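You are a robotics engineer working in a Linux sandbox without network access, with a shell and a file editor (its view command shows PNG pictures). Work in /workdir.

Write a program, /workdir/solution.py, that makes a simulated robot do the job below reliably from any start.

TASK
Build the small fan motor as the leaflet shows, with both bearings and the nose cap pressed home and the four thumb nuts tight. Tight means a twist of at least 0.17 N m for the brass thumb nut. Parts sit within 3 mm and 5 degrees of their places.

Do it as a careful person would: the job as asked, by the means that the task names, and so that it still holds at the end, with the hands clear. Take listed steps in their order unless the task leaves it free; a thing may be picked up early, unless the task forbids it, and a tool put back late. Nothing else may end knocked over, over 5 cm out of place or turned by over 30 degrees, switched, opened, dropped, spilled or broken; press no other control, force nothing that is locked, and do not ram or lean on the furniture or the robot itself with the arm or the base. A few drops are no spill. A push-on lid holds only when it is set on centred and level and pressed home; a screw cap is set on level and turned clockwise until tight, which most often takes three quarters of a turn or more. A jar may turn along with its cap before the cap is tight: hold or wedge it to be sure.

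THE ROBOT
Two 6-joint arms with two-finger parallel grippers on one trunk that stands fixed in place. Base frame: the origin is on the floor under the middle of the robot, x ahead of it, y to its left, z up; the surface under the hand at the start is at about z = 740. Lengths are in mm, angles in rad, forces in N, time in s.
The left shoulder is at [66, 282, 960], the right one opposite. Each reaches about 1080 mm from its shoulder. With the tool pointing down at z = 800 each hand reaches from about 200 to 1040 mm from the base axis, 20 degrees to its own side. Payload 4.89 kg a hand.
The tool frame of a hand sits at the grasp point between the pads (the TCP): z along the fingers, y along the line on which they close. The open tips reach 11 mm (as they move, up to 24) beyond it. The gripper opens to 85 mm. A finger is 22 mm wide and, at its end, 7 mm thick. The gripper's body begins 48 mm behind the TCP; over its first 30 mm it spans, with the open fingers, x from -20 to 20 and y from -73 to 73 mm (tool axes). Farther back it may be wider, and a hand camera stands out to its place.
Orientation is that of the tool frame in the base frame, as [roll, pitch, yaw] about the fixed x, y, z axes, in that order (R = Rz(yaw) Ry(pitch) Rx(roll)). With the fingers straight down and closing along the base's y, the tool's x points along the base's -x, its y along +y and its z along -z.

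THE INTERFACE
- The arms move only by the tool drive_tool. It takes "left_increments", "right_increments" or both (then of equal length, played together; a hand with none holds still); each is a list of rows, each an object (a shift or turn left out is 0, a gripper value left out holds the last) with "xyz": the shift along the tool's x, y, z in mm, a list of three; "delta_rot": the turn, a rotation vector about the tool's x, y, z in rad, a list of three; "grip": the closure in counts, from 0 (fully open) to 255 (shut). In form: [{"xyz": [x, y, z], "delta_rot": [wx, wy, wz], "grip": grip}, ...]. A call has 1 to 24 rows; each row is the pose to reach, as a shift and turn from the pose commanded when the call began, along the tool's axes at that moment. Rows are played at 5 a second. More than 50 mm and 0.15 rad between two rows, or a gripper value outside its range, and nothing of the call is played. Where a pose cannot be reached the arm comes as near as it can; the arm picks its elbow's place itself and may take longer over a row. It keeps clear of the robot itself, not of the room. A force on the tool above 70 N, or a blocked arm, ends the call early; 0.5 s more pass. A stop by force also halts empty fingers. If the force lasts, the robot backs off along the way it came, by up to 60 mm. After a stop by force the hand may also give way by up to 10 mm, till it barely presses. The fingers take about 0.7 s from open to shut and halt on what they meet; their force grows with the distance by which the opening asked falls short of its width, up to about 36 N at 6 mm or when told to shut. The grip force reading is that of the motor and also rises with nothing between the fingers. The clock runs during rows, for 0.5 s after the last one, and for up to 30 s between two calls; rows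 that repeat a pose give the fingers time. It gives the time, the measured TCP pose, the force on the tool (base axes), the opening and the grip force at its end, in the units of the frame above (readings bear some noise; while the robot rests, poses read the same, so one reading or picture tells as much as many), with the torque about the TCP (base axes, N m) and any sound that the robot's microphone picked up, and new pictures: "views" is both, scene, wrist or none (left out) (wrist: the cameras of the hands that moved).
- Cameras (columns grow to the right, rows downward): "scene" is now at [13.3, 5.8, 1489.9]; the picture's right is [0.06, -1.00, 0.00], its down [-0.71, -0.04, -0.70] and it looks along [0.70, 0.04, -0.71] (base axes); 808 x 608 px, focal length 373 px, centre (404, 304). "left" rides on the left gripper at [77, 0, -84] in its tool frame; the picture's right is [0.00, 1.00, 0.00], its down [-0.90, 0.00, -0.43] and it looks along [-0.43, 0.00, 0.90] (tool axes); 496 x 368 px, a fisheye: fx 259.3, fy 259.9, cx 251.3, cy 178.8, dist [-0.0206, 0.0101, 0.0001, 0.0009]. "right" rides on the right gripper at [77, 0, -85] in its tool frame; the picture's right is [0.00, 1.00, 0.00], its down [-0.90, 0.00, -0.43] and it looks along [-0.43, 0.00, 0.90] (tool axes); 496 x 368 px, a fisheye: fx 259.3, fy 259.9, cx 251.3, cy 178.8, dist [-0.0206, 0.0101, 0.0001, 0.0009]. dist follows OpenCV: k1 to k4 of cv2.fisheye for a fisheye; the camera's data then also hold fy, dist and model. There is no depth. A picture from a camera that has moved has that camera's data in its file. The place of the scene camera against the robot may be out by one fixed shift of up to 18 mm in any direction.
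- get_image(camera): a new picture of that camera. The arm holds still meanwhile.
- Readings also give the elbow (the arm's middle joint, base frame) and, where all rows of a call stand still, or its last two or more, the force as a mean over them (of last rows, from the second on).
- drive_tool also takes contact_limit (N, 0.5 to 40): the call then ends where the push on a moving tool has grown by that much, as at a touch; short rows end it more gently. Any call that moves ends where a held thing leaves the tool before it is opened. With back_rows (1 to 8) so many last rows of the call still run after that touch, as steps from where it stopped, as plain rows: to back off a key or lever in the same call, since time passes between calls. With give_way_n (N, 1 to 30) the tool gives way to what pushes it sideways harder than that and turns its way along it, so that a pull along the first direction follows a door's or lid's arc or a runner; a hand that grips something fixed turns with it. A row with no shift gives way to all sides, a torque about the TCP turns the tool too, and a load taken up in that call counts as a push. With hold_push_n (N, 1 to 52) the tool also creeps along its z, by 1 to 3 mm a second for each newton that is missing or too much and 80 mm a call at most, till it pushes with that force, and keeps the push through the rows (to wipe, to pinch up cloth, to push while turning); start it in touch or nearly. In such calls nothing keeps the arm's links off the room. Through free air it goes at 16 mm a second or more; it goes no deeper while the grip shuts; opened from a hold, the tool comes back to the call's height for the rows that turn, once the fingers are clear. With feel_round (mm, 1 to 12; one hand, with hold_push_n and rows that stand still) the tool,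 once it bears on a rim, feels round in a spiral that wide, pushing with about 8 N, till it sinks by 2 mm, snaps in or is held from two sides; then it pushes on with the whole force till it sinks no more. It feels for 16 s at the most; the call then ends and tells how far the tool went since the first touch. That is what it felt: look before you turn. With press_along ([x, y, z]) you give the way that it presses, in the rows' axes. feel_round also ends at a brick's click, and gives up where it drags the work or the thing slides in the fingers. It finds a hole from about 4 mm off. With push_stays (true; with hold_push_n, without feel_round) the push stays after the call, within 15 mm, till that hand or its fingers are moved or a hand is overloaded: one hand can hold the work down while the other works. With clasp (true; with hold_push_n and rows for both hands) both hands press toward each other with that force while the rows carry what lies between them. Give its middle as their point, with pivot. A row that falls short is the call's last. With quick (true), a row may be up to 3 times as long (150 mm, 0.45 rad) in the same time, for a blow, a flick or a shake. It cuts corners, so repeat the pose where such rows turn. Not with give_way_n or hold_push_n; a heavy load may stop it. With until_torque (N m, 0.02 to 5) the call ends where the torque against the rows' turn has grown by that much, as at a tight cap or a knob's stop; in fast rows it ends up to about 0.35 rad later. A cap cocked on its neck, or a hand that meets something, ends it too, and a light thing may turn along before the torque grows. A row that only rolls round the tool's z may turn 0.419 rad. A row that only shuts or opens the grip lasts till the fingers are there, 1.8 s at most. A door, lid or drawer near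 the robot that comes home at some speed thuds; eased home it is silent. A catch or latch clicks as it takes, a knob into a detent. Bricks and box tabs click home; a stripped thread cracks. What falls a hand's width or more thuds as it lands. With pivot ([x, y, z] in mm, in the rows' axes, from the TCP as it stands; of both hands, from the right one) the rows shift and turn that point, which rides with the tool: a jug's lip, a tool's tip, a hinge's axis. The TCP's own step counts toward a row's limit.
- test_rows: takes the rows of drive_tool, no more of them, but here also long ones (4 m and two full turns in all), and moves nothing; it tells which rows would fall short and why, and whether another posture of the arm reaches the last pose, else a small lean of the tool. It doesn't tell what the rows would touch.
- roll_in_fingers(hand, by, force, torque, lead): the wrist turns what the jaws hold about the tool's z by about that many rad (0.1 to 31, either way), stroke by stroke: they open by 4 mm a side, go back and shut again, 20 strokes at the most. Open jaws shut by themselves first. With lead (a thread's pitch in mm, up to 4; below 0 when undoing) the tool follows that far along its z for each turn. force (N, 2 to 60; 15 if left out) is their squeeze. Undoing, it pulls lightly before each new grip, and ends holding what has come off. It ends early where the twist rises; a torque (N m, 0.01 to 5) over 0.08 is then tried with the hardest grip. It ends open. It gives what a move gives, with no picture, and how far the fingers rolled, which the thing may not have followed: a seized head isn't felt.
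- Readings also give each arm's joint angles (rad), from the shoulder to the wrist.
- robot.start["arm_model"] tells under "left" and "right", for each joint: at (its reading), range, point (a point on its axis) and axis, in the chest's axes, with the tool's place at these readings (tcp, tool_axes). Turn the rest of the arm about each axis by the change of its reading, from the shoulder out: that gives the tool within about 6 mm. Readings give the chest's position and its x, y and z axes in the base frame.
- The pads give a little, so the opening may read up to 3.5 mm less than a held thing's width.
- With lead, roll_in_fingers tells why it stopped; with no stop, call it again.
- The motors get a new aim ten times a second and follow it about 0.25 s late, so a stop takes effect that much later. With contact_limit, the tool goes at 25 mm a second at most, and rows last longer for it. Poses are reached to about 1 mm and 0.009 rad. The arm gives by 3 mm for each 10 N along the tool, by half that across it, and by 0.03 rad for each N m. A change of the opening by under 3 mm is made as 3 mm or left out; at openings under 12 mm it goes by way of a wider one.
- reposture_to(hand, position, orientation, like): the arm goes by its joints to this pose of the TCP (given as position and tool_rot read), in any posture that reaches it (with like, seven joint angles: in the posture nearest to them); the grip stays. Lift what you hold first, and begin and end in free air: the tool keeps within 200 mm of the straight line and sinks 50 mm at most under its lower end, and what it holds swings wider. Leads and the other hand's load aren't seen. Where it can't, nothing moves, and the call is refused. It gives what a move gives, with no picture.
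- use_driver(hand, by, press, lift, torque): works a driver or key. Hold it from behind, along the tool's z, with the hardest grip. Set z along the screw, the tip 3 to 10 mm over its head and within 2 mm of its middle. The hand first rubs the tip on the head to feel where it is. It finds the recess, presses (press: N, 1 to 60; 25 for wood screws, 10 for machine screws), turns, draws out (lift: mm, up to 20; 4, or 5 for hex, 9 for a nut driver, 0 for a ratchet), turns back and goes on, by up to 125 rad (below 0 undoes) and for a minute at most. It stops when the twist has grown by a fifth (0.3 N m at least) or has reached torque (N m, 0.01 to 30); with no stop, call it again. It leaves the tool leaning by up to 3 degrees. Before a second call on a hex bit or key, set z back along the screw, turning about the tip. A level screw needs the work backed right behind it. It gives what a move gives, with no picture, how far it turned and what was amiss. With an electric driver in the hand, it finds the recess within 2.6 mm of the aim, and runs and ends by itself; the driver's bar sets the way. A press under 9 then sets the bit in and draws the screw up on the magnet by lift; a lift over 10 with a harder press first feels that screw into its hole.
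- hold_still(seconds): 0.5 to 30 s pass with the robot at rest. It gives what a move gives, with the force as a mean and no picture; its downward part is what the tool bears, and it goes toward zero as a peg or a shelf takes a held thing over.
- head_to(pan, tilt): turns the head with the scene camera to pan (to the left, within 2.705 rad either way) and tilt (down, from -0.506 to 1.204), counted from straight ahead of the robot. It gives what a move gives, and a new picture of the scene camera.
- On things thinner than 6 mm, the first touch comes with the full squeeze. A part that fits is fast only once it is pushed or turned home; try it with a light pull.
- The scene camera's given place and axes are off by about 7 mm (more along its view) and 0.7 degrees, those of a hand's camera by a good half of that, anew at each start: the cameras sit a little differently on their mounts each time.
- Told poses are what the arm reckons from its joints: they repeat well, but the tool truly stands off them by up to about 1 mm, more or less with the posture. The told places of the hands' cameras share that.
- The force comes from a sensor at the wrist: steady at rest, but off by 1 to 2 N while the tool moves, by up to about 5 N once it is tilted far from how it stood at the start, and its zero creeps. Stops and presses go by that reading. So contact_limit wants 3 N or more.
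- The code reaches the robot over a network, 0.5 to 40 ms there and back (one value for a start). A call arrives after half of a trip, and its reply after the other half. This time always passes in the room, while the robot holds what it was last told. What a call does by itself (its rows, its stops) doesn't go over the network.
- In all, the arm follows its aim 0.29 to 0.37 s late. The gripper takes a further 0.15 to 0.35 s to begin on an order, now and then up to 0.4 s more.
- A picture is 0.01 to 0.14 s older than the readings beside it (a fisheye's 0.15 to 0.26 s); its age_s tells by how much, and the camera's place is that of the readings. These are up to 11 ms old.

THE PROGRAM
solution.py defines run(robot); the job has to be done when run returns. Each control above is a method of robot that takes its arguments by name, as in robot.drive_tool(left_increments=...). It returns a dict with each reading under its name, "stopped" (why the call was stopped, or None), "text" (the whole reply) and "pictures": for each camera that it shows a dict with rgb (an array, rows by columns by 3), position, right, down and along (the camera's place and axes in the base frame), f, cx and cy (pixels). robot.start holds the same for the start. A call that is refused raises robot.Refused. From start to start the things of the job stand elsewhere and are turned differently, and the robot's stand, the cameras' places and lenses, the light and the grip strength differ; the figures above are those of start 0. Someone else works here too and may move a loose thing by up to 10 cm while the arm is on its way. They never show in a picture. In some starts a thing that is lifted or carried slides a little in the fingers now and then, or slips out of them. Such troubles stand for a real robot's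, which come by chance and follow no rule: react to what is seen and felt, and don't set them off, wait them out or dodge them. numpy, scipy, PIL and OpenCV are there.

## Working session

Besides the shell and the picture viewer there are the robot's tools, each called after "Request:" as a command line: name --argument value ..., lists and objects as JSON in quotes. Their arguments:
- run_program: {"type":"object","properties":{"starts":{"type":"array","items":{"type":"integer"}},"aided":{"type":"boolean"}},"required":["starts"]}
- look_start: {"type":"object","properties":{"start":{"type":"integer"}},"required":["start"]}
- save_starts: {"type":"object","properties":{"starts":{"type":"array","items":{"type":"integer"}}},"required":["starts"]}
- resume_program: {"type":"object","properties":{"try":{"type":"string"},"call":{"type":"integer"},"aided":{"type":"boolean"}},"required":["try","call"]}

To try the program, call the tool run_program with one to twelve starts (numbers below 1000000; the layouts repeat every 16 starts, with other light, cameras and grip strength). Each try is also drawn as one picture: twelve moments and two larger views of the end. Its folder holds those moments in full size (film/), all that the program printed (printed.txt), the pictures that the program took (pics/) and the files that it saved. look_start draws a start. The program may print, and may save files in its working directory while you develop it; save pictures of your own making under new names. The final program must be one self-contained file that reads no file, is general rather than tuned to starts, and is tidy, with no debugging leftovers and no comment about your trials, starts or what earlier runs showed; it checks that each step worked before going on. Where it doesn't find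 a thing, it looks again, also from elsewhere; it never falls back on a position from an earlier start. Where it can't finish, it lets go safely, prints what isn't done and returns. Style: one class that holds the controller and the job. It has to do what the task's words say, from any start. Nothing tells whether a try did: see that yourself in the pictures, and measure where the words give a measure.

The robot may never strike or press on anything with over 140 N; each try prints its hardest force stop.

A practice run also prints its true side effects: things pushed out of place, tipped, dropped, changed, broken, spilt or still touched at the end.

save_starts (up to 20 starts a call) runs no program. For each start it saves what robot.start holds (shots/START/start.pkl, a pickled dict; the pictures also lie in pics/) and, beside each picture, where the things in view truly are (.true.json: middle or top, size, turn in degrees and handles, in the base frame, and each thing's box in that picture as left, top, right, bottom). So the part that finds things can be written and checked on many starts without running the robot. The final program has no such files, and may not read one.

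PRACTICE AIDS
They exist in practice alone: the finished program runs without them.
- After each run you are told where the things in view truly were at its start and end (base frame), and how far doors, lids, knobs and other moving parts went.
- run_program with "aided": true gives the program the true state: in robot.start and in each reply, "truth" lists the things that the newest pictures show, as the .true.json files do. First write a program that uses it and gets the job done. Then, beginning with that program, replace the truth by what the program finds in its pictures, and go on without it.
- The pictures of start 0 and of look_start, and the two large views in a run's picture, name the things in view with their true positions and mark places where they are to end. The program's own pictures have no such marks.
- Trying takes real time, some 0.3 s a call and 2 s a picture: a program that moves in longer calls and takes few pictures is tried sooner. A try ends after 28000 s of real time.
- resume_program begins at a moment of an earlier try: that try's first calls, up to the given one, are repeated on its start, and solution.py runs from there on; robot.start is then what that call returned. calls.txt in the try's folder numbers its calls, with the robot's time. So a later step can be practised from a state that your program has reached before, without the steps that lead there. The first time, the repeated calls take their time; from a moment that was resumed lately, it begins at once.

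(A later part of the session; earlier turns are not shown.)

```bash
cd /workdir; cat src/a_head.py src/b_cam.py src/c_shapes.py
```

```text
"""Builds the small fan motor of the leaflet with two arms and their hand cameras."""
import itertools
from functools import cached_property
from types import SimpleNamespace

import cv2
import numpy as np
from scipy.linalg import block_diag
from scipy.ndimage import maximum_filter
from scipy.spatial import cKDTree
from scipy.spatial.transform import Rotation

HANDS = ("left", "right")
SIDE = {"left": 1.0, "right": -1.0}
UP = np.array([0.0, 0.0, 1.0])
TOOL_DOWN = np.diag([-1.0, 1.0, -1.0])
CAMERA_IN_TOOL = np.array([77.0, 0.0, -84.5])
TABLE_Z, BOARD_Z = 740.0, 752.0
LEAN_RANGE = (-1.05, 0.52)
QUARTER = np.array([[0.0, 1, 0], [-1, 0, 0], [0, 0, 1]])


def turn(vector):
    return Rotation.from_rotvec(vector).as_matrix()


def rotvec(matrix):
    return Rotation.from_matrix(matrix).as_rotvec()


def unit(v):
    return v / (np.linalg.norm(v, axis=-1, keepdims=True) + 1e-12)


def wrap(angle, period=2 * np.pi):
    return (angle + period / 2) % period - period / 2


def tool_axes(yaw, lean=0.0):
    """Fingers down, turned by yaw; a positive lean points them away from the camera's side."""
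    return turn(UP * yaw) @ turn([0.0, -lean, 0.0]) @ TOOL_DOWN


def yaw_of(axes):
    return np.arctan2(-axes[0, 1], axes[1, 1])


def lean_of(axes, up=UP):
    x, _, z = up @ axes
    return np.arctan2(-x, -z)


def chain(model, joints):
    """Tool position and axes at these joint angles, with each joint's axis and point."""
    axis, point = np.array(model["axis"]), np.array(model["point"])
    turns = turn(axis * (joints - model["at"])[:, None])
    axes, shift = np.eye(3), np.zeros(3)
    for i in range(len(joints)):
        own = point[i] - turns[i] @ point[i]
        axis[i], point[i] = axes @ axis[i], axes @ point[i] + shift
        shift, axes = shift + axes @ own, axes @ turns[i]
    return axes @ model["tcp"] + shift, axes @ np.transpose(model["tool_axes"]), axis, point


def solve_joints(model, position, axes):
    """Joint angles for a tool pose (chest frame) in the starting posture, or None."""
    joints = np.array(model["at"])
    for _ in range(25):
        at, now, axis, point = chain(model, joints)
        error = np.r_[(position - at) / 300, rotvec(axes @ now.T)]
        if np.abs(error).max() < 1e-3:
            joints[-1] = wrap(joints[-1])
            return joints
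        jacobian = np.hstack([np.cross(axis, at - point) / 300, axis]).T
        step = jacobian.T @ np.linalg.solve(jacobian @ jacobian.T + 1e-4 * np.eye(6), error)
        joints = joints + step * min(1.0, 0.6 / np.abs(step).max())
        joints[3] = max(joints[3], 0.1)
    return None


def tip_depth(opening):
    """How far the fingertips reach beyond the TCP."""
    return 24 - 0.92 * (57.15 - np.sqrt(57.15 ** 2 - (opening / 2 - 4.85) ** 2))


def hand_boxes(opening):
    """Low and high corners of boxes that enclose the hand: fingers, palm, then body, camera and wrist."""
    inner, tip = opening / 2, tip_depth(opening)
    finger = np.array([[[-11, inner, tip - 40], [11, inner + 7.5, tip]],
                       [[-9, inner, tip - 40], [9, inner + 15, tip - 15]],
                       [[-14, inner, -50], [14, inner + 32, tip - 38]],
                       [[-20, inner - 3, -50], [20, inner + 15, tip - 38]]])
    other = np.sort(finger * [1, -1, 1], axis=1)
    rest = [[[-20, -73, -80], [20, 73, -48]], [[-40, -40, -160], [40, 40, -78]],
            [[35, -25, -130], [100, 25, -68]], [[-60, -60, -330], [60, 60, -160]]]
    return np.concatenate([finger, other, rest])


def corners(boxes):
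    picks = np.array(list(itertools.product((0, 1), repeat=3)))
    return boxes[:, picks, np.arange(3)]


def make_view(picture, mount=np.zeros(6)):
    """A hand camera's picture with its pose; mount is the camera's error (mm, then 5 mrad units)."""
    left, _, right = np.linalg.svd(np.column_stack([picture[k] for k in ("right", "down", "along")]))
    view = SimpleNamespace(
        told_origin=np.array(picture["position"], float), told_axes=left @ right, dist=picture["dist"],
        focal=np.array([picture["f"], picture["fy"]]), centre=np.array([picture["cx"], picture["cy"]]),
        rgb=cv2.GaussianBlur(picture["rgb"].astype(np.float32), (0, 0), 0.6))
    view.free = np.zeros(view.rgb.shape[:2], np.float32)
    rows, columns = np.indices(view.free.shape)
    view.free[4:-4, 4:-4] = (np.hypot(columns - view.centre[0], rows - view.centre[1]) < 252)[4:-4, 4:-4]
    view.grain = edge_directions(view.rgb)
    remount(view, mount)
    return view


def edge_directions(rgb):
    """Each pixel's edge normal as a doubled angle; its length goes from 0 (plain) to 1 (a clear edge)."""
    tones = np.log(rgb + 25)
    tones = 2 * tones - tones.mean(axis=2, keepdims=True)
    x, y = (cv2.Sobel(tones, cv2.CV_32F, *order, scale=1 / 8) for order in ((1, 0), (0, 1)))
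    tensor = np.stack([(x * x - y * y).mean(axis=2), 2 * (x * y).mean(axis=2), (x * x + y * y).mean(axis=2)], axis=2)
    return tensor[..., :2] / (tensor[..., 2:] + 0.035 ** 2)


def remount(view, mount):
    view.mount = mount
    view.origin = view.told_origin + view.told_axes @ mount[:3]
    view.axes = view.told_axes @ turn(mount[3:] / 200)


def hide(view, points, margin=3):
    """Leaves the hull of these points out of the usable part of the picture."""
    hidden = np.zeros(view.free.shape, np.uint8)
    cv2.fillConvexPoly(hidden, cv2.convexHull(project(view, points).round().astype(np.int32)), 1)
    view.free[cv2.dilate(hidden, np.ones((2 * margin + 1,) * 2)) > 0] = 0


def mask_hand(view, position, axes, opening):
    for box in corners(hand_boxes(opening)[:9]) @ axes.T + position:
        hide(view, (box[:, None, None] + np.linspace(0, 1, 4)[:, None] * (box - box[:, None])[:, :, None]).reshape(-1, 3))


def project(view, points):
    q = (points - view.origin) @ view.axes
    radius = np.hypot(q[..., 0], q[..., 1]) + 1e-9
    angle = np.arctan2(radius, q[..., 2])
    bent = angle * np.polyval([*view.dist[::-1], 1.0], angle * angle)
    return q[..., :2] * (bent / radius)[..., None] * view.focal + view.centre


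def sample(image, pixels):
    """Bilinear look-up at pixels of any shape (..., 2); zero outside the picture."""
    flat = pixels.reshape(-1, 2).astype(np.float32)
    grid = np.pad(flat, ((0, -len(flat) % 512), (0, 0))).reshape(-1, 512, 2)
    values = cv2.remap(image, grid, None, cv2.INTER_LINEAR).reshape(-1, *image.shape[2:])
    return values[:len(flat)].reshape(pixels.shape[:-1] + image.shape[2:])


def rays(view, pixels):
    q = (np.asarray(pixels, float) - view.centre) / view.focal
    bent = np.hypot(q[..., 0], q[..., 1]) + 1e-9
    angle = bent
    for _ in range(4):
        angle = bent / np.polyval([*view.dist[::-1], 1.0], angle * angle)
    return np.concatenate([q * (np.sin(angle) / bent)[..., None], np.cos(angle)[..., None]], -1) @ view.axes.T


def on_level(view, pixels, z):
    along = rays(view, pixels)
    return view.origin + along * ((z - view.origin[2]) / along[..., 2])[..., None]


class Shape:
    """A turned body (a closed profile of radius and height), a chamfered slab and circles drawn on them.

    slab is (half length, half width, chamfer, bottom, top); a mark is (x, y, radius, height, side it faces).
    bulk is the shape that it takes up, where that is more than what is matched in pictures.
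    """

    def __init__(self, profile, slab=None, marks=(), spacing=2.2, crease=0.5, tint=None, bulk=None):
        self.profile = np.array(profile, float)
        self.slab, self.marks, self.spacing, self.crease, self.tint = slab, marks, spacing, crease, tint
        self.bulk = bulk or self
        self.height = max(self.profile[:, 1].max(), slab[4] if slab else 0)
        self.radius = self.profile[:, 0].max()
        self.reach = np.hypot(*slab[:2]) - 0.7 * slab[2] if slab else self.radius
        self.solid = np.zeros((int(4 * self.height) + 3, int(4 * self.radius) + 3), np.uint8)
        cv2.fillPoly(self.solid, [(4 * self.profile + [0, 1]).round().astype(np.int32)], 1)
        self.solid = cv2.erode(self.solid, np.ones((5, 5)))

    def contains(self, points):
        x, y, z = np.moveaxis(points, -1, 0)
        rho = np.hypot(x, y)
        rows, columns = self.solid.shape
        inside = self.solid[np.clip(4 * z + 1, 0, rows - 1).astype(int), np.minimum(4 * rho, columns - 1).astype(int)] > 0
        if self.slab:
            length, width, chamfer, bottom, top = self.slab
            inside |= ((abs(x) < length - 0.5) & (abs(y) < width - 0.5) & (z > bottom + 0.5) & (z < top - 0.5)
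                       & (abs(x) + abs(y) < length + width - chamfer - 0.7) & (rho > self.profile[:, 0].min()))
        return inside

    @cached_property
    def skin(self):
        """Points all over the surface."""
        pitch = max(3.0, 0.6 * self.spacing)
        pieces = []
        for start, end in zip(self.profile, np.roll(self.profile, -1, axis=0)):
            for radius, z in np.linspace(start, end, int(np.linalg.norm(end - start) / pitch) + 2)[:-1]:
                angle = np.linspace(0, 2 * np.pi, int(2 * np.pi * radius / pitch) + 2)[1:]
                pieces.append(np.column_stack([radius * np.cos(angle), radius * np.sin(angle), 0 * angle + z]))
        if self.slab:
            length, width, chamfer, bottom, top = self.slab
            spans = (-length, length), (-width, width), (bottom, top)
            box = np.stack(np.meshgrid(*(np.linspace(a, b, int((b - a) / pitch) + 2) for a, b in spans)), -1).reshape(-1, 3)
            pieces.append(box[(abs(box[:, :2]).sum(axis=1) <= length + width - chamfer) & ~self.contains(box)])
        return np.vstack(pieces)

    def ring(self, radius, z, phase=0.0, x=0.0, y=0.0):
        count = int(np.clip(2 * np.pi * radius / self.spacing, 10, 48))
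        angle = phase + (np.arange(count) + 0.5) * 2 * np.pi / count
        out = np.stack([np.cos(angle), np.sin(angle), np.zeros(count)], axis=1)
        return radius * out + [x, y, z], out @ QUARTER * (2 * np.pi * radius / count), out

    def line(self, start, end, weight):
        count = int(np.clip(np.linalg.norm(end - start) / self.spacing, 1, 28))
        step = (end - start) / count
        return start + (np.arange(count)[:, None] + 0.5) * step, np.tile(step, (count, 1)), np.full(count, weight)

    def turned_edges(self, eye):
        distance, phase = np.hypot(*eye[:2]) + 1e-6, np.arctan2(eye[1], eye[0])
        runs = np.roll(self.profile, -1, axis=0) - self.profile
        normals = unit(runs[:, ::-1] * [1, -1])
        for i, (radius, z) in enumerate(self.profile):
            if radius == 0:
                continue
            points, steps, out = self.ring(radius, z, phase)
            facing = [n[0] * (out @ eye - radius) + n[1] * (eye[2] - z) > 0 for n in (normals[i - 1], normals[i])]
            crease = self.crease * (normals[i - 1] @ normals[i] < 0.5)
            rim = 1.0 if normals[i - 1] @ runs[i] < 0 else 0.0
            yield points, steps, np.where(facing[0] != facing[1], rim, facing[0] * crease)
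            if normals[i, 0] > 0.1:
                cosine = (radius - normals[i, 1] / normals[i, 0] * (eye[2] - z)) / distance
                for angle in phase + np.arccos(cosine) * np.array([-1, 1]) if abs(cosine) < 1 else ():
                    spoke = np.array([[np.cos(angle), np.sin(angle), 0], UP])
                    yield self.line(self.profile[i] @ spoke, (self.profile[i] + runs[i]) @ spoke, 1.0)

    def slab_edges(self, eye):
        length, width, chamfer, bottom, top = self.slab
        corner = np.array([[length, width - chamfer, 0], [length - chamfer, width, 0]])
        around = np.vstack([corner, corner[::-1] * [-1, 1, 1], -corner, corner[::-1] * [1, -1, 1]])
        for start, end in zip(around, np.roll(around, -1, axis=0)):
            side = (eye - start) @ ((start - end) @ QUARTER) > 0
            for z, face in ((top, eye[2] > top), (bottom, eye[2] < bottom)):
                yield self.line(start + UP * z, end + UP * z, 1.0 if side != face else self.crease * side)

    def outline(self, eye):
        """Points, steps along the edge and weights of the edges seen from eye, in the shape's own frame."""
        pieces = [*self.turned_edges(eye), *(self.slab_edges(eye) if self.slab else ())]
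        for x, y, radius, z, side in self.marks:
            points, steps, _ = self.ring(radius, z, 0.0, x, y)
            pieces.append((points, steps, np.full(len(points), float(side * (eye[2] - z) > 0))))
        points, steps, weights = (np.concatenate(column) for column in zip(*pieces))
        points, steps, weights = points[weights > 0], steps[weights > 0], weights[weights > 0]
        depths = np.geomspace(1.0, max(self.height, 2 * self.radius), 14)[:, None, None]
        seen = ~self.contains(points + depths * unit(eye - points)).any(axis=0)
        return points[seen], steps[seen], weights[seen]


def place(shape, middle, axes=np.eye(3)):
    """A shape at a pose; axes[:, 2] runs from its foot to its top."""
    return SimpleNamespace(shape=shape, middle=np.array(middle, float), axes=axes)


def to_base(thing, points):
    return thing.middle + (points - UP * thing.shape.height / 2) @ thing.axes.T


def to_own(thing, points):
    return (points - thing.middle) @ thing.axes + UP * thing.shape.height / 2


def seen_edges(thing, view):
    """The thing's outline in a view: points, pixels, normals to the right of its way, and weights."""
    points, steps, weights = thing.shape.outline(to_own(thing, view.origin))
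    points = to_base(thing, points)
    pixels = project(view, points)
    along = project(view, points + steps @ thing.axes.T / 10) - pixels
    weights = weights * np.minimum(10 * np.linalg.norm(along, axis=1) / 2, 1) * sample(view.free, pixels)
    return points, pixels, unit(along[:, ::-1] * [-1, 1]), weights


def find_edges(view, pixels, normals, reach, tint=None):
    """The nearest strong edge along each normal, as an offset in pixels and a weight."""
    steps = np.arange(-reach - 1, reach + 1.01, 0.5)
    places = pixels[:, None] + steps[:, None] * normals[:, None]
    colours = sample(view.rgb, places)
    slope = (colours[:, 2:] - colours[:, :-2]) / (colours.mean(axis=(1, 2)) + 25)[:, None, None]
    if tint is None:
        slope = np.hypot(slope.mean(axis=2), 2 * slope.std(axis=2))
    else:
        slope = np.abs(slope @ tint)
    steps, rows = steps[1:-1], np.arange(len(pixels))
    peak = (slope[:, 1:-1] >= slope[:, 2:]) & (slope[:, 1:-1] >= slope[:, :-2])
    merit = peak * slope[:, 1:-1] * np.exp(-0.7 * (steps[1:-1] / reach) ** 2)
    best = merit.argmax(axis=1) + 1
    before, top, after = (slope[rows, best + k] for k in (-1, 0, 1))
    offset = steps[best] + 0.25 * np.clip((after - before) / (2 * top - before - after + 1e-6), -1, 1)
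    weight = np.clip(top / 0.08, 0, 1) * (merit.max(axis=1) > 0) * sample(view.free, places).min(axis=1)
    return offset, weight


def pixel_rates(view, points, pixels):
    """How the pixels move for each millimetre that the points move: (3, points, 2)."""
    return (project(view, points + 0.01 * np.eye(3)[:, None]) - pixels) / 0.01


def fit(thing, views, slack, reaches=(3, 2, 2), mount_slack=0.0):
    """Moves the thing until its outline lies on the pictures' edges; returns the share of it that does.

    slack is a 6 x n matrix of the shifts and turns that it may make. With mount_slack the views'
    common camera mount is fitted as well.
    """
    slack = block_diag(slack, mount_slack * np.eye(6))
    gone, share = np.zeros(slack.shape[1]), 0.0
    for reach in reaches:
        rows, misses, weights, wanted = [], [], [], 0.0
        for view in views:
            points, pixels, normals, seen = seen_edges(thing, view)
            if seen.sum() < 3:
                continue
            offset, weight = find_edges(view, pixels, normals, reach, thing.shape.tint)
            rate = (pixel_rates(view, points, pixels) * normals).sum(axis=2).T
            rows.append(np.hstack([rate, np.cross(points - thing.middle, rate), -rate @ view.axes,
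                                   np.cross(rate, points - view.origin) @ view.axes / 200]) @ slack)
            misses.append(offset)
            weights.append(weight * seen)
            wanted += seen.sum()
        if not rows:
            return 0.0
        rows, misses, weights = np.vstack(rows), np.concatenate(misses), np.concatenate(weights)
        step = np.zeros(len(gone))
        for scale in reach / np.array([1, 2, 3, 3, 3]):
            trust = weights / (1 + ((misses - rows @ step) / scale) ** 2)
            step = np.linalg.solve(rows.T @ (rows * trust[:, None]) + np.eye(len(step)), rows.T @ (misses * trust) - gone)
        gone, change = gone + step, slack @ step
        thing.middle, thing.axes = thing.middle + change[:3], turn(change[3:6]) @ thing.axes
        for view in views if mount_slack else ():
            remount(view, view.mount + change[6:])
        share = (weights * (np.abs(misses - rows @ step) < 0.8)).sum() / wanted
    return share


def support(thing, views, shifts=np.zeros((1, 3))):
    """For each shift of the thing, how well the pictures' edges run along its outline, and that outline's length."""
    total, length = np.zeros(len(shifts)), 0.0
    for view in views:
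        points, pixels, normals, weights = seen_edges(thing, view)
        if weights.sum() < 3:
            continue
        x, y = normals.T
        grain = sample(view.grain, pixels + np.tensordot(shifts, pixel_rates(view, points, pixels), 1))
        total += grain.reshape(len(shifts), -1) @ (np.stack([x * x - y * y, 2 * x * y], axis=1) * weights[:, None]).ravel()
        length += weights.sum()
    return total, length
```

```bash
cd /workdir; cat src/d_parts.py src/e_find.py
```

```text
def kind(colour, shape, width, tip, waist, two_ended=False, turns=0, blob=None):
    """The fingers take a part at this width, between the heights of its waist, with their ends at height tip.

    turns is its symmetry, if it isn't round. A large part is looked for as a blob of its colour: (height, size).
    """
    return SimpleNamespace(colour=colour, shape=shape, width=width, tip=tip, waist=waist, two_ended=two_ended,
                           turns=turns, blob=blob)


def sleeve(radius, height, *circles):
    marks = [(0, 0, r, z, side) for r in circles for z, side in ((0, -1), (height, 1))]
    return Shape([(0, 0), (radius, 0), (radius, height), (0, height)], marks=marks)


def block(length, width, height, **look):
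    return Shape([(0, 0), (0, height)], (length / 2, width / 2, 0, 0, height), **look)


def holes(x, y, radius, z):
    return [(a, b, radius, z, 1) for a, b in ((x, y), (-y, x), (-x, -y), (y, -x))]


NUT = Shape([(0, 0), (6, 0), (6, 11), (10.1, 11), (10.1, 23.4), (9.5, 24), (0, 24)],
            marks=[(0, 0, 3.3, 0, -1), (0, 0, 3.1, 24, 1)])
CAP = Shape([(0, 0), (11, 0), (11, 15), (9.8, 19), (7, 21.7), (3.5, 22.8), (0, 23)], marks=[(0, 0, 5.2, 0, -1)])
ROTOR = Shape([(0, 0), (5, 0), (5, 9), (6.8, 9), (6.8, 11), (18, 11), (18, 14), (20.3, 14), (20.3, 34), (18, 34),
               (18, 36.8), (6.8, 36.8), (6.8, 71), (4.9, 71), (4.9, 126.5), (0, 126.5)], spacing=3)
STATOR = Shape([(21.4, 10.5), (23, 10.5), (23, 5), (26, 0), (31, 0), (34.5, 5), (34.5, 32), (33, 35.5), (29, 37),
                (25, 35.5), (23, 32), (23, 26.5), (21.4, 26.5)], (39.7, 39.7, 5.9, 10.5, 26.5), holes(31, 31, 3.5, 26.5), 3.5)
PLATE = Shape([(8.2, 0), (18.8, 0), (18.8, 17.7), (15.7, 17.7), (15.7, 11), (8.2, 11)], (39.7, 39.7, 5.8, 0, 6),
              holes(31, 31, 3.5, 6) + holes(28, 0, 5.5, 6), 3.5)
FAN_SWEEP = Shape([(0, 0), (16, 0), (64, 2), (64, 16), (16, 14), (16, 22), (0, 22)])
FAN_HUB = Shape([(0, 0), (1, 0), (1, 22), (0, 22)], marks=[(0, 0, 5.4, 22, 1), (0, 0, 15.8, 22, 1)], bulk=FAN_SWEEP)
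KINDS = {
    "bearing": kind("orange", sleeve(14.8, 9, 5.5, 7.75, 12.37), 30, 4, (0, 9), True),
    "short spacer": kind("black", sleeve(6.4, 22, 3.5), 13, 12, (0, 22), True),
    "long spacer": kind("steel", sleeve(6.3, 28, 3.6), 13, 15, (0, 28), True),
    "collar": kind("brass", sleeve(8.7, 14, 5.6), 17.8, 4, (0, 14), True),
    "nut": kind("brass", NUT, 20.7, 14, (11, 23)),
    "cap": kind("black", CAP, 22, 5, (0, 15)),
    "fan": kind("blue", FAN_HUB, 32, 15, (15, 22), False, 5, (12, 26)),
    "stator": kind("copper", STATOR, 80, 11, (11, 26), True, 4, (33, 20)),
    "plate": kind("grey", PLATE, 80, 1, (0, 6), False, 4, (6, 20)),
    "rotor": kind("grey", ROTOR, 10, 95, (71, 126), blob=(36, 9)),
}
# Bounds of brightness, red over green and green over blue (logarithms), counted from the board's wood.
COLOURS = {
    "orange": ((-1.2, 0.12, -0.2), (0.5, 1.2, 1.2)),
    "copper": ((-1.5, 0.2, -0.1), (0.5, 1.2, 1.2)),
    "brass": ((-1.6, -0.25, 0.2), (0.7, 0.35, 3.0)),
    "black": ((-9.0, -0.4, -0.6), (-0.9, 0.08, 0.1)),
    "steel": ((-1.1, -0.25, -0.35), (0.5, 0.02, -0.04)),
    "grey": ((-0.9, -0.3, -0.35), (1.0, -0.07, -0.16)),
    "blue": ((-1.5, -2.0, -2.0), (1.0, -0.2, -0.5)),
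}
GREEN = np.array([1.0, -1.0, 0.0])
BASE = Shape([(0, 0), (0, 10)], (59.6, 59.6, 0, 5.4, 10), spacing=4, crease=0, tint=GREEN)
BARE_BASE = Shape(BASE.profile, BASE.slab, [(0, 0, 19.2, 22.7, 1), (0, 0, 15.05, 22.7, 1)], 4, 0, GREEN)
BOARD = block(310, 780, 12, spacing=10, crease=1)
FIXTURES = [(block(42, 42, 9), 85, 160)] + [(sleeve(4, 9), x, y) for x in (-60, -120) for y in (-335, -270, 270, 335)]
LEAFLET = block(297, 420, 1, spacing=10, crease=0, bulk=Shape([(0, 0), (0, 1)], (148.5, 210, 0, -90, 1), spacing=12))
LEAFLET_SLOPE = 1.27
STUD, SEAT = sleeve(3, 90), sleeve(19.2, 12)
STUDS = ((-31, -31), (31, 31), (-31, 31), (31, -31))
BASE_TOP, STUD_TOP, SHAFT_TOP = 764.0, 854.0, 897.0


def step(name, home, mouth, rest=None, spot=(0, 0), guide=0.0, press=None):
    """One part's way in, as heights of its foot: it enters at mouth, slides down to rest and ends at home.

    guide is the top of the stud or shaft that rises into the hand; press is the opening to press it with.
    """
    return SimpleNamespace(name=name, home=home, mouth=mouth, rest=rest or home, spot=spot, guide=guide, press=press)


STEPS = [
    step("bearing", 769, 776, 772, press=0),
    *[step("short spacer", 764, STUD_TOP, spot=stud, guide=STUD_TOP) for stud in STUDS],
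    step("stator", 775, 843.5),
    step("rotor", 770, 788),
    *[step("long spacer", 802, STUD_TOP, spot=stud, guide=STUD_TOP) for stud in STUDS],
    step("plate", 830, STUD_TOP, guide=SHAFT_TOP),
    step("bearing", 841, SHAFT_TOP, 844, guide=SHAFT_TOP, press=14),
    *[step("nut", 836, STUD_TOP, 842, spot=stud, guide=STUD_TOP) for stud in STUDS],
    step("collar", 850, SHAFT_TOP, guide=SHAFT_TOP),
    step("fan", 864, SHAFT_TOP, guide=SHAFT_TOP),
    step("cap", 887, SHAFT_TOP, 888.5, press=0),
]


def tones(rgb):
    """Logarithms of brightness, red over green and green over blue."""
    red, green, blue = np.moveaxis(np.log(rgb + 8), -1, 0)
    return np.stack([green, red - green, green - blue], axis=-1)


def likeness(shades, colour):
    low, high = np.float32(COLOURS[colour])
    beyond = np.maximum(0, np.maximum(low - shades, shades - high)) / np.float32([0.3, 0.04, 0.06])
    return np.exp(-(beyond ** 2).sum(axis=-1))


def greenness(rgb):
    rgb = rgb.astype(np.float32) + 4
    return np.log(rgb[..., 1] / np.maximum(rgb[..., 0], rgb[..., 2]))


def largest_patch(mask):
    """The mask's largest connected piece; small gaps are bridged."""
    _, labels = cv2.connectedComponents(cv2.morphologyEx(mask.astype(np.uint8), cv2.MORPH_CLOSE, np.ones((5, 5))))
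    return mask & (labels == np.bincount(labels[mask], minlength=1).argmax())


def oddness(view):
    """How far each pixel's colour is from that of its surroundings."""
    around = cv2.medianBlur(view.rgb.astype(np.uint8), 45).astype(np.float32)
    return np.linalg.norm((tones(view.rgb) - tones(around)) * np.float32([1, 3, 2]), axis=2)


def gather(views, images, points, slant=0.9):
    """What each view's image shows at the points; NaN where it doesn't see them, or only at a slant."""
    layers = []
    for view, image in zip(views, images):
        pixels = project(view, points)
        layer = sample(image, pixels)
        layer[(sample(view.free, pixels) < 1) | (unit(view.origin - points)[..., 2] < np.cos(slant))] = np.nan
        layers.append(layer)
    return np.array(layers)


def ranked(layers, share):
    """The value that this share of the seeing layers lies under; zero where fewer than two see."""
    count = np.isfinite(layers).sum(axis=0)
    index = np.maximum(np.ceil(share * count).astype(int) - 1, 0)
    return np.where(count > 1, np.take_along_axis(np.sort(layers, axis=0), index[None], 0)[0], 0).astype(np.float32)


def colour_map(views, colour, points, share=0.5, slant=0.9):
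    return ranked(gather(views, [likeness(tones(view.rgb) - view.wood, colour) for view in views], points, slant), share)


def grid(centre, half, step, z=0.0):
    x, y = np.meshgrid(*(c + np.arange(-(h // step), h // step + 1) * step for c, h in zip(centre, half)), indexing="ij")
    return np.stack([x, y, np.full_like(x, z, dtype=float)], axis=-1)


def covers(thing, points, margin=0.0):
    """Which points lie over or under the thing's slab."""
    return (np.abs(to_own(thing, points)[..., :2]) - margin < thing.shape.slab[:2]).all(axis=-1)


def ground(board, points, margin=0.0):
    """The height of the board or the table under the points."""
    return np.where(covers(board, points, margin), BOARD_Z, TABLE_Z)


def tilt_of(thing):
    return np.arccos(np.clip(thing.axes[2, 2], -1, 1))


def low_point(thing):
    """How far the thing reaches below its middle."""
    shape, (x, y, z) = thing.shape, thing.axes[2]
    radius, height = shape.profile.T
    depth = (radius * np.hypot(x, y) + (shape.height / 2 - height) * z).max()
    if shape.slab:
        depth = max(depth, shape.slab[0] * (abs(x) + abs(y)) + (shape.height / 2 - shape.slab[3]) * z)
    return depth


def edge_ways(board, xy, margin):
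    """Outward directions of the board's edges that pass within the margin of xy."""
    own = to_own(board, np.r_[xy[:2], 0.0])[:2]
    beyond = np.abs(own) - board.shape.slab[:2]
    return [board.axes[:, k] * np.sign(own[k]) for k in (0, 1) if abs(beyond[k]) < margin and beyond[1 - k] < margin]


def attitudes(name, board, xy):
    """The ways in which this kind may rest at xy, as axes and whether it leans on the board's edge."""
    part = KINDS[name]
    spins = np.arange(0, np.pi / 2, 0.1) if part.shape.slab else [0.0]
    large = part.turns > 0
    found = [(turn(UP * spin), False) for spin in spins]
    if not large:
        count = 12 if part.two_ended else 24
        found += [(turn(UP * k * np.pi / 12) @ turn([0, np.pi / 2, 0]), False) for k in range(count)]
        found += [] if part.two_ended else [(TOOL_DOWN, False)]
    for way in edge_ways(board, xy, part.shape.reach + 8):
        tilts = [0.2] if large else [0.3, 0.6, 0.9, 2.0] + ([] if part.two_ended else [-1.15, -2.8, -2.4])
        found += [(turn(np.cross(UP, way) * tilt) @ turn(UP * spin), True) for tilt in tilts for spin in spins]
    return found


def nearest_views(views, point, count):
    """The views that show the point from nearest by."""
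    showing = [view for view in views if sample(view.free, project(view, point[None]))[0] == 1]
    return sorted(showing, key=lambda view: np.linalg.norm(view.origin - point))[:count]


def settle(thing, views, board):
    """Refines a pose; a thing that turns out to stand or lie straight is set flat on the ground."""
    fit(thing, views, np.diag([2, 2, 1.5, 0.1, 0.1, 0.1]))
    axis = thing.axes[:, 2]
    standing = np.hypot(*axis[:2]) < (0.08 if thing.shape.slab else 0.2)
    lying = abs(axis[2]) < 0.15 and abs(thing.middle[2] - ground(board, thing.middle) - thing.shape.radius) < 3
    if not (standing or lying):
        return fit(thing, views, np.diag([1, 1, 1, 0.1, 0.1, 0.1]), (2, 2))
    thing.axes = turn(np.cross(axis, unit(axis * ([0, 0, 1] if standing else [1, 1, 0])))) @ thing.axes
    thing.middle[2] = ground(board, thing.middle) + low_point(thing)
    return fit(thing, views, np.diag([2, 2, 0, 0, 0, 0.1]), (2, 2))


def merit_of(thing, views, shifts=np.zeros((1, 3))):
    total, length = support(thing, views, shifts)
    return total / (length + 20)


def match(name, xy, span, views, board):
    """The best pose of this kind within span of xy, with its merit."""
    shape = KINDS[name].shape
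    shifts = grid((0, 0), (span, span), 1.25).reshape(-1, 3)
    level = ground(board, np.r_[xy[:2], 0.0])
    steps = UP * (ground(board, shifts + np.r_[xy[:2], 0.0]) - level)[:, None]
    trials = []
    for axes, leaning in attitudes(name, board, xy):
        thing = place(shape, [xy[0], xy[1], TABLE_Z if leaning else level], axes)
        thing.middle[2] += low_point(thing)
        moves = shifts if leaning else shifts + steps
        merits = merit_of(thing, views, moves)
        thing.middle += moves[merits.argmax()]
        thing.merit = merits.max()
        trials.append(thing)
    trials = sorted(trials, key=lambda thing: -thing.merit)[:2]
    for thing in trials:
        settle(thing, views, board)
        thing.name, thing.merit = name, merit_of(thing, views)[0]
    return max(trials, key=lambda thing: thing.merit)


def colour_of(thing, views):
    """The thing's tones against those of the board."""
    shape = thing.shape
    rings = [shape.ring(0.72 * shape.radius, z * shape.height)[0] for z in (0.55, 0.7, 0.85)]
    points = to_base(thing, np.vstack(rings))
    return np.median(np.vstack([tones(sample(view.rgb, project(view, points))) - view.wood for view in views]), axis=0)


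def fan_axes(fan, views):
    """The fan's axes, turned so that a blade points along their -y."""
    points = np.vstack([fan.shape.ring(radius, 9)[0] for radius in (40, 46, 52)])
    blue = colour_map(views, "blue", to_base(fan, points))
    blade = np.angle((blue * np.exp(5j * np.arctan2(points[:, 1], points[:, 0]))).sum()) / 5
    return fan.axes @ turn(UP * wrap(blade + np.pi / 2 - 0.015, 2 * np.pi / 5))


def identify(names, xy, span, views, board):
    """Whichever of these kinds best explains what lies at xy; colour counts in its merit."""
    things = [match(name, xy, span, views, board) for name in names]
    for thing in things:
        if not KINDS[thing.name].blob:
            thing.merit *= likeness(colour_of(thing, views), KINDS[thing.name].colour)
        if thing.name == "fan":
            thing.axes = fan_axes(thing, views)
    return max(things, key=lambda thing: thing.merit)


def cloud(things):
    return np.vstack([np.zeros((0, 3))] + [to_base(thing, thing.shape.bulk.skin) for thing in things])


def detect(views, board, points, allowed, known):
    """The parts that the views show on a 2 mm grid of ground points, where allowed and clear of known things."""
    def vacant(point, radius=0.0):
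        return all(np.linalg.norm((point - thing.middle)[:2]) > 0.85 * (thing.shape.bulk.reach + radius) + 2
                   for thing in known + found)

    def collect(names, heat, floor, cells, span, least):
        best = (heat == maximum_filter(heat, cells)) & (heat > floor) & allowed
        places = [point for point in points[best][np.argsort(-heat[best])] if vacant(point)]
        guesses = []
        for point in places[:8 * len(names) ** 2]:
            near = nearest_views(views, point, 4)
            if len(near) > 1:
                guesses.append(identify(names, point, span, near, board))
        for thing in sorted(guesses, key=lambda thing: -thing.merit):
            if thing.merit > least and vacant(thing.middle, min(thing.shape.radius, 9)):
                found.append(thing)

    found = []
    for name, part in KINDS.items():
        if part.blob:
            heat = colour_map(views, part.colour, points + UP * part.blob[0]) * allowed
            collect([name], cv2.GaussianBlur(heat, (0, 0), part.blob[1] / 2), 0.2, 25, 14, 0.36)
    heat = ranked(gather(views, [oddness(view) for view in views], points + UP * 8), 0.35)
    heat = cv2.GaussianBlur(heat, (0, 0), 1.8) - cv2.medianBlur(np.uint8(np.clip(100 * heat, 0, 255)), 25) / 100
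    collect([name for name, part in KINDS.items() if not part.blob], heat, 0.12, 9, 9, 0.25)
    return found


def green_places(picture):
    """Where the scene camera sees green patches at the base's height, the largest first."""
    green = greenness(cv2.GaussianBlur(picture["rgb"], (0, 0), 1.0)) > 0.05
    _, _, stats, centres = cv2.connectedComponentsWithStats(cv2.morphologyEx(np.uint8(green), cv2.MORPH_CLOSE, np.ones((5, 5))))
    centres = (centres[1:] - [picture["cx"], picture["cy"]])[np.argsort(-stats[1:, cv2.CC_STAT_AREA])] / picture["f"]
    along = centres @ [picture["right"], picture["down"]] + picture["along"]
    places = picture["position"] + along * (BOARD_Z + 10 - picture["position"][2]) / along[:, 2:]
    return [point for point in places if 400 < point[0] < 1100 and abs(point[1]) < 500]


def guess_base(views, near):
    """The base as the square round the largest green patch near a place, or None."""
    points = grid(near[:2], (170, 170), 2.0, BOARD_Z + 10)
    green = largest_patch(ranked(gather(views, [greenness(view.rgb) for view in views], points), 0.6) > 0)
    if green.sum() < 600:
        return None
    centre, _, angle = cv2.minAreaRect(np.float32(points[green][:, :2]))
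    return place(BASE, [*centre, BOARD_Z + 5], turn(UP * wrap(np.radians(angle), np.pi / 2)))


def find_leaflet(views, board):
    """The leaflet that stands behind the board, or None."""
    points = grid(board.middle[:2] + [270, 0], (110, 520), 2.0, TABLE_Z)
    paper = largest_patch(colour_map(views, "grey", points, 0.5, 1.2) > 0.5)
    if paper.sum() < 300:
        return None
    hull = cv2.approxPolyDP(cv2.convexHull(np.float32(points[paper][:, :2])), 5, True)[:, 0]
    runs = np.roll(hull, -1, axis=0) - hull
    foot = runs[:, 1].argmin()
    axes = turn(UP * np.arctan2(runs[foot, 0], -runs[foot, 1])) @ turn([0, -LEAFLET_SLOPE, 0])
    leaflet = place(LEAFLET, np.r_[hull[foot] + runs[foot] / 2, TABLE_Z] + axes[:, 0] * LEAFLET.slab[0], axes)
    fit(leaflet, views, np.diag([10, 0, 0, 0, 0, 0.05]), (12, 6, 3))
    margin = to_base(leaflet, grid((5 - LEAFLET.slab[0], 0), (0, 500), 2.0)[0])
    white = ranked(gather(views, [likeness(tones(view.rgb) - view.wood, "grey") - 0.5 for view in views], margin, 1.3), 0.5)
    leaflet.middle += leaflet.axes[:, 1] * (2 * np.convolve(white, np.ones(int(LEAFLET.slab[1])), "same").argmax() - 500)
    fit(leaflet, views, np.diag([5, 5, 0, 0, 0.01, 0.02]), (6, 3, 2))
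    return leaflet
```

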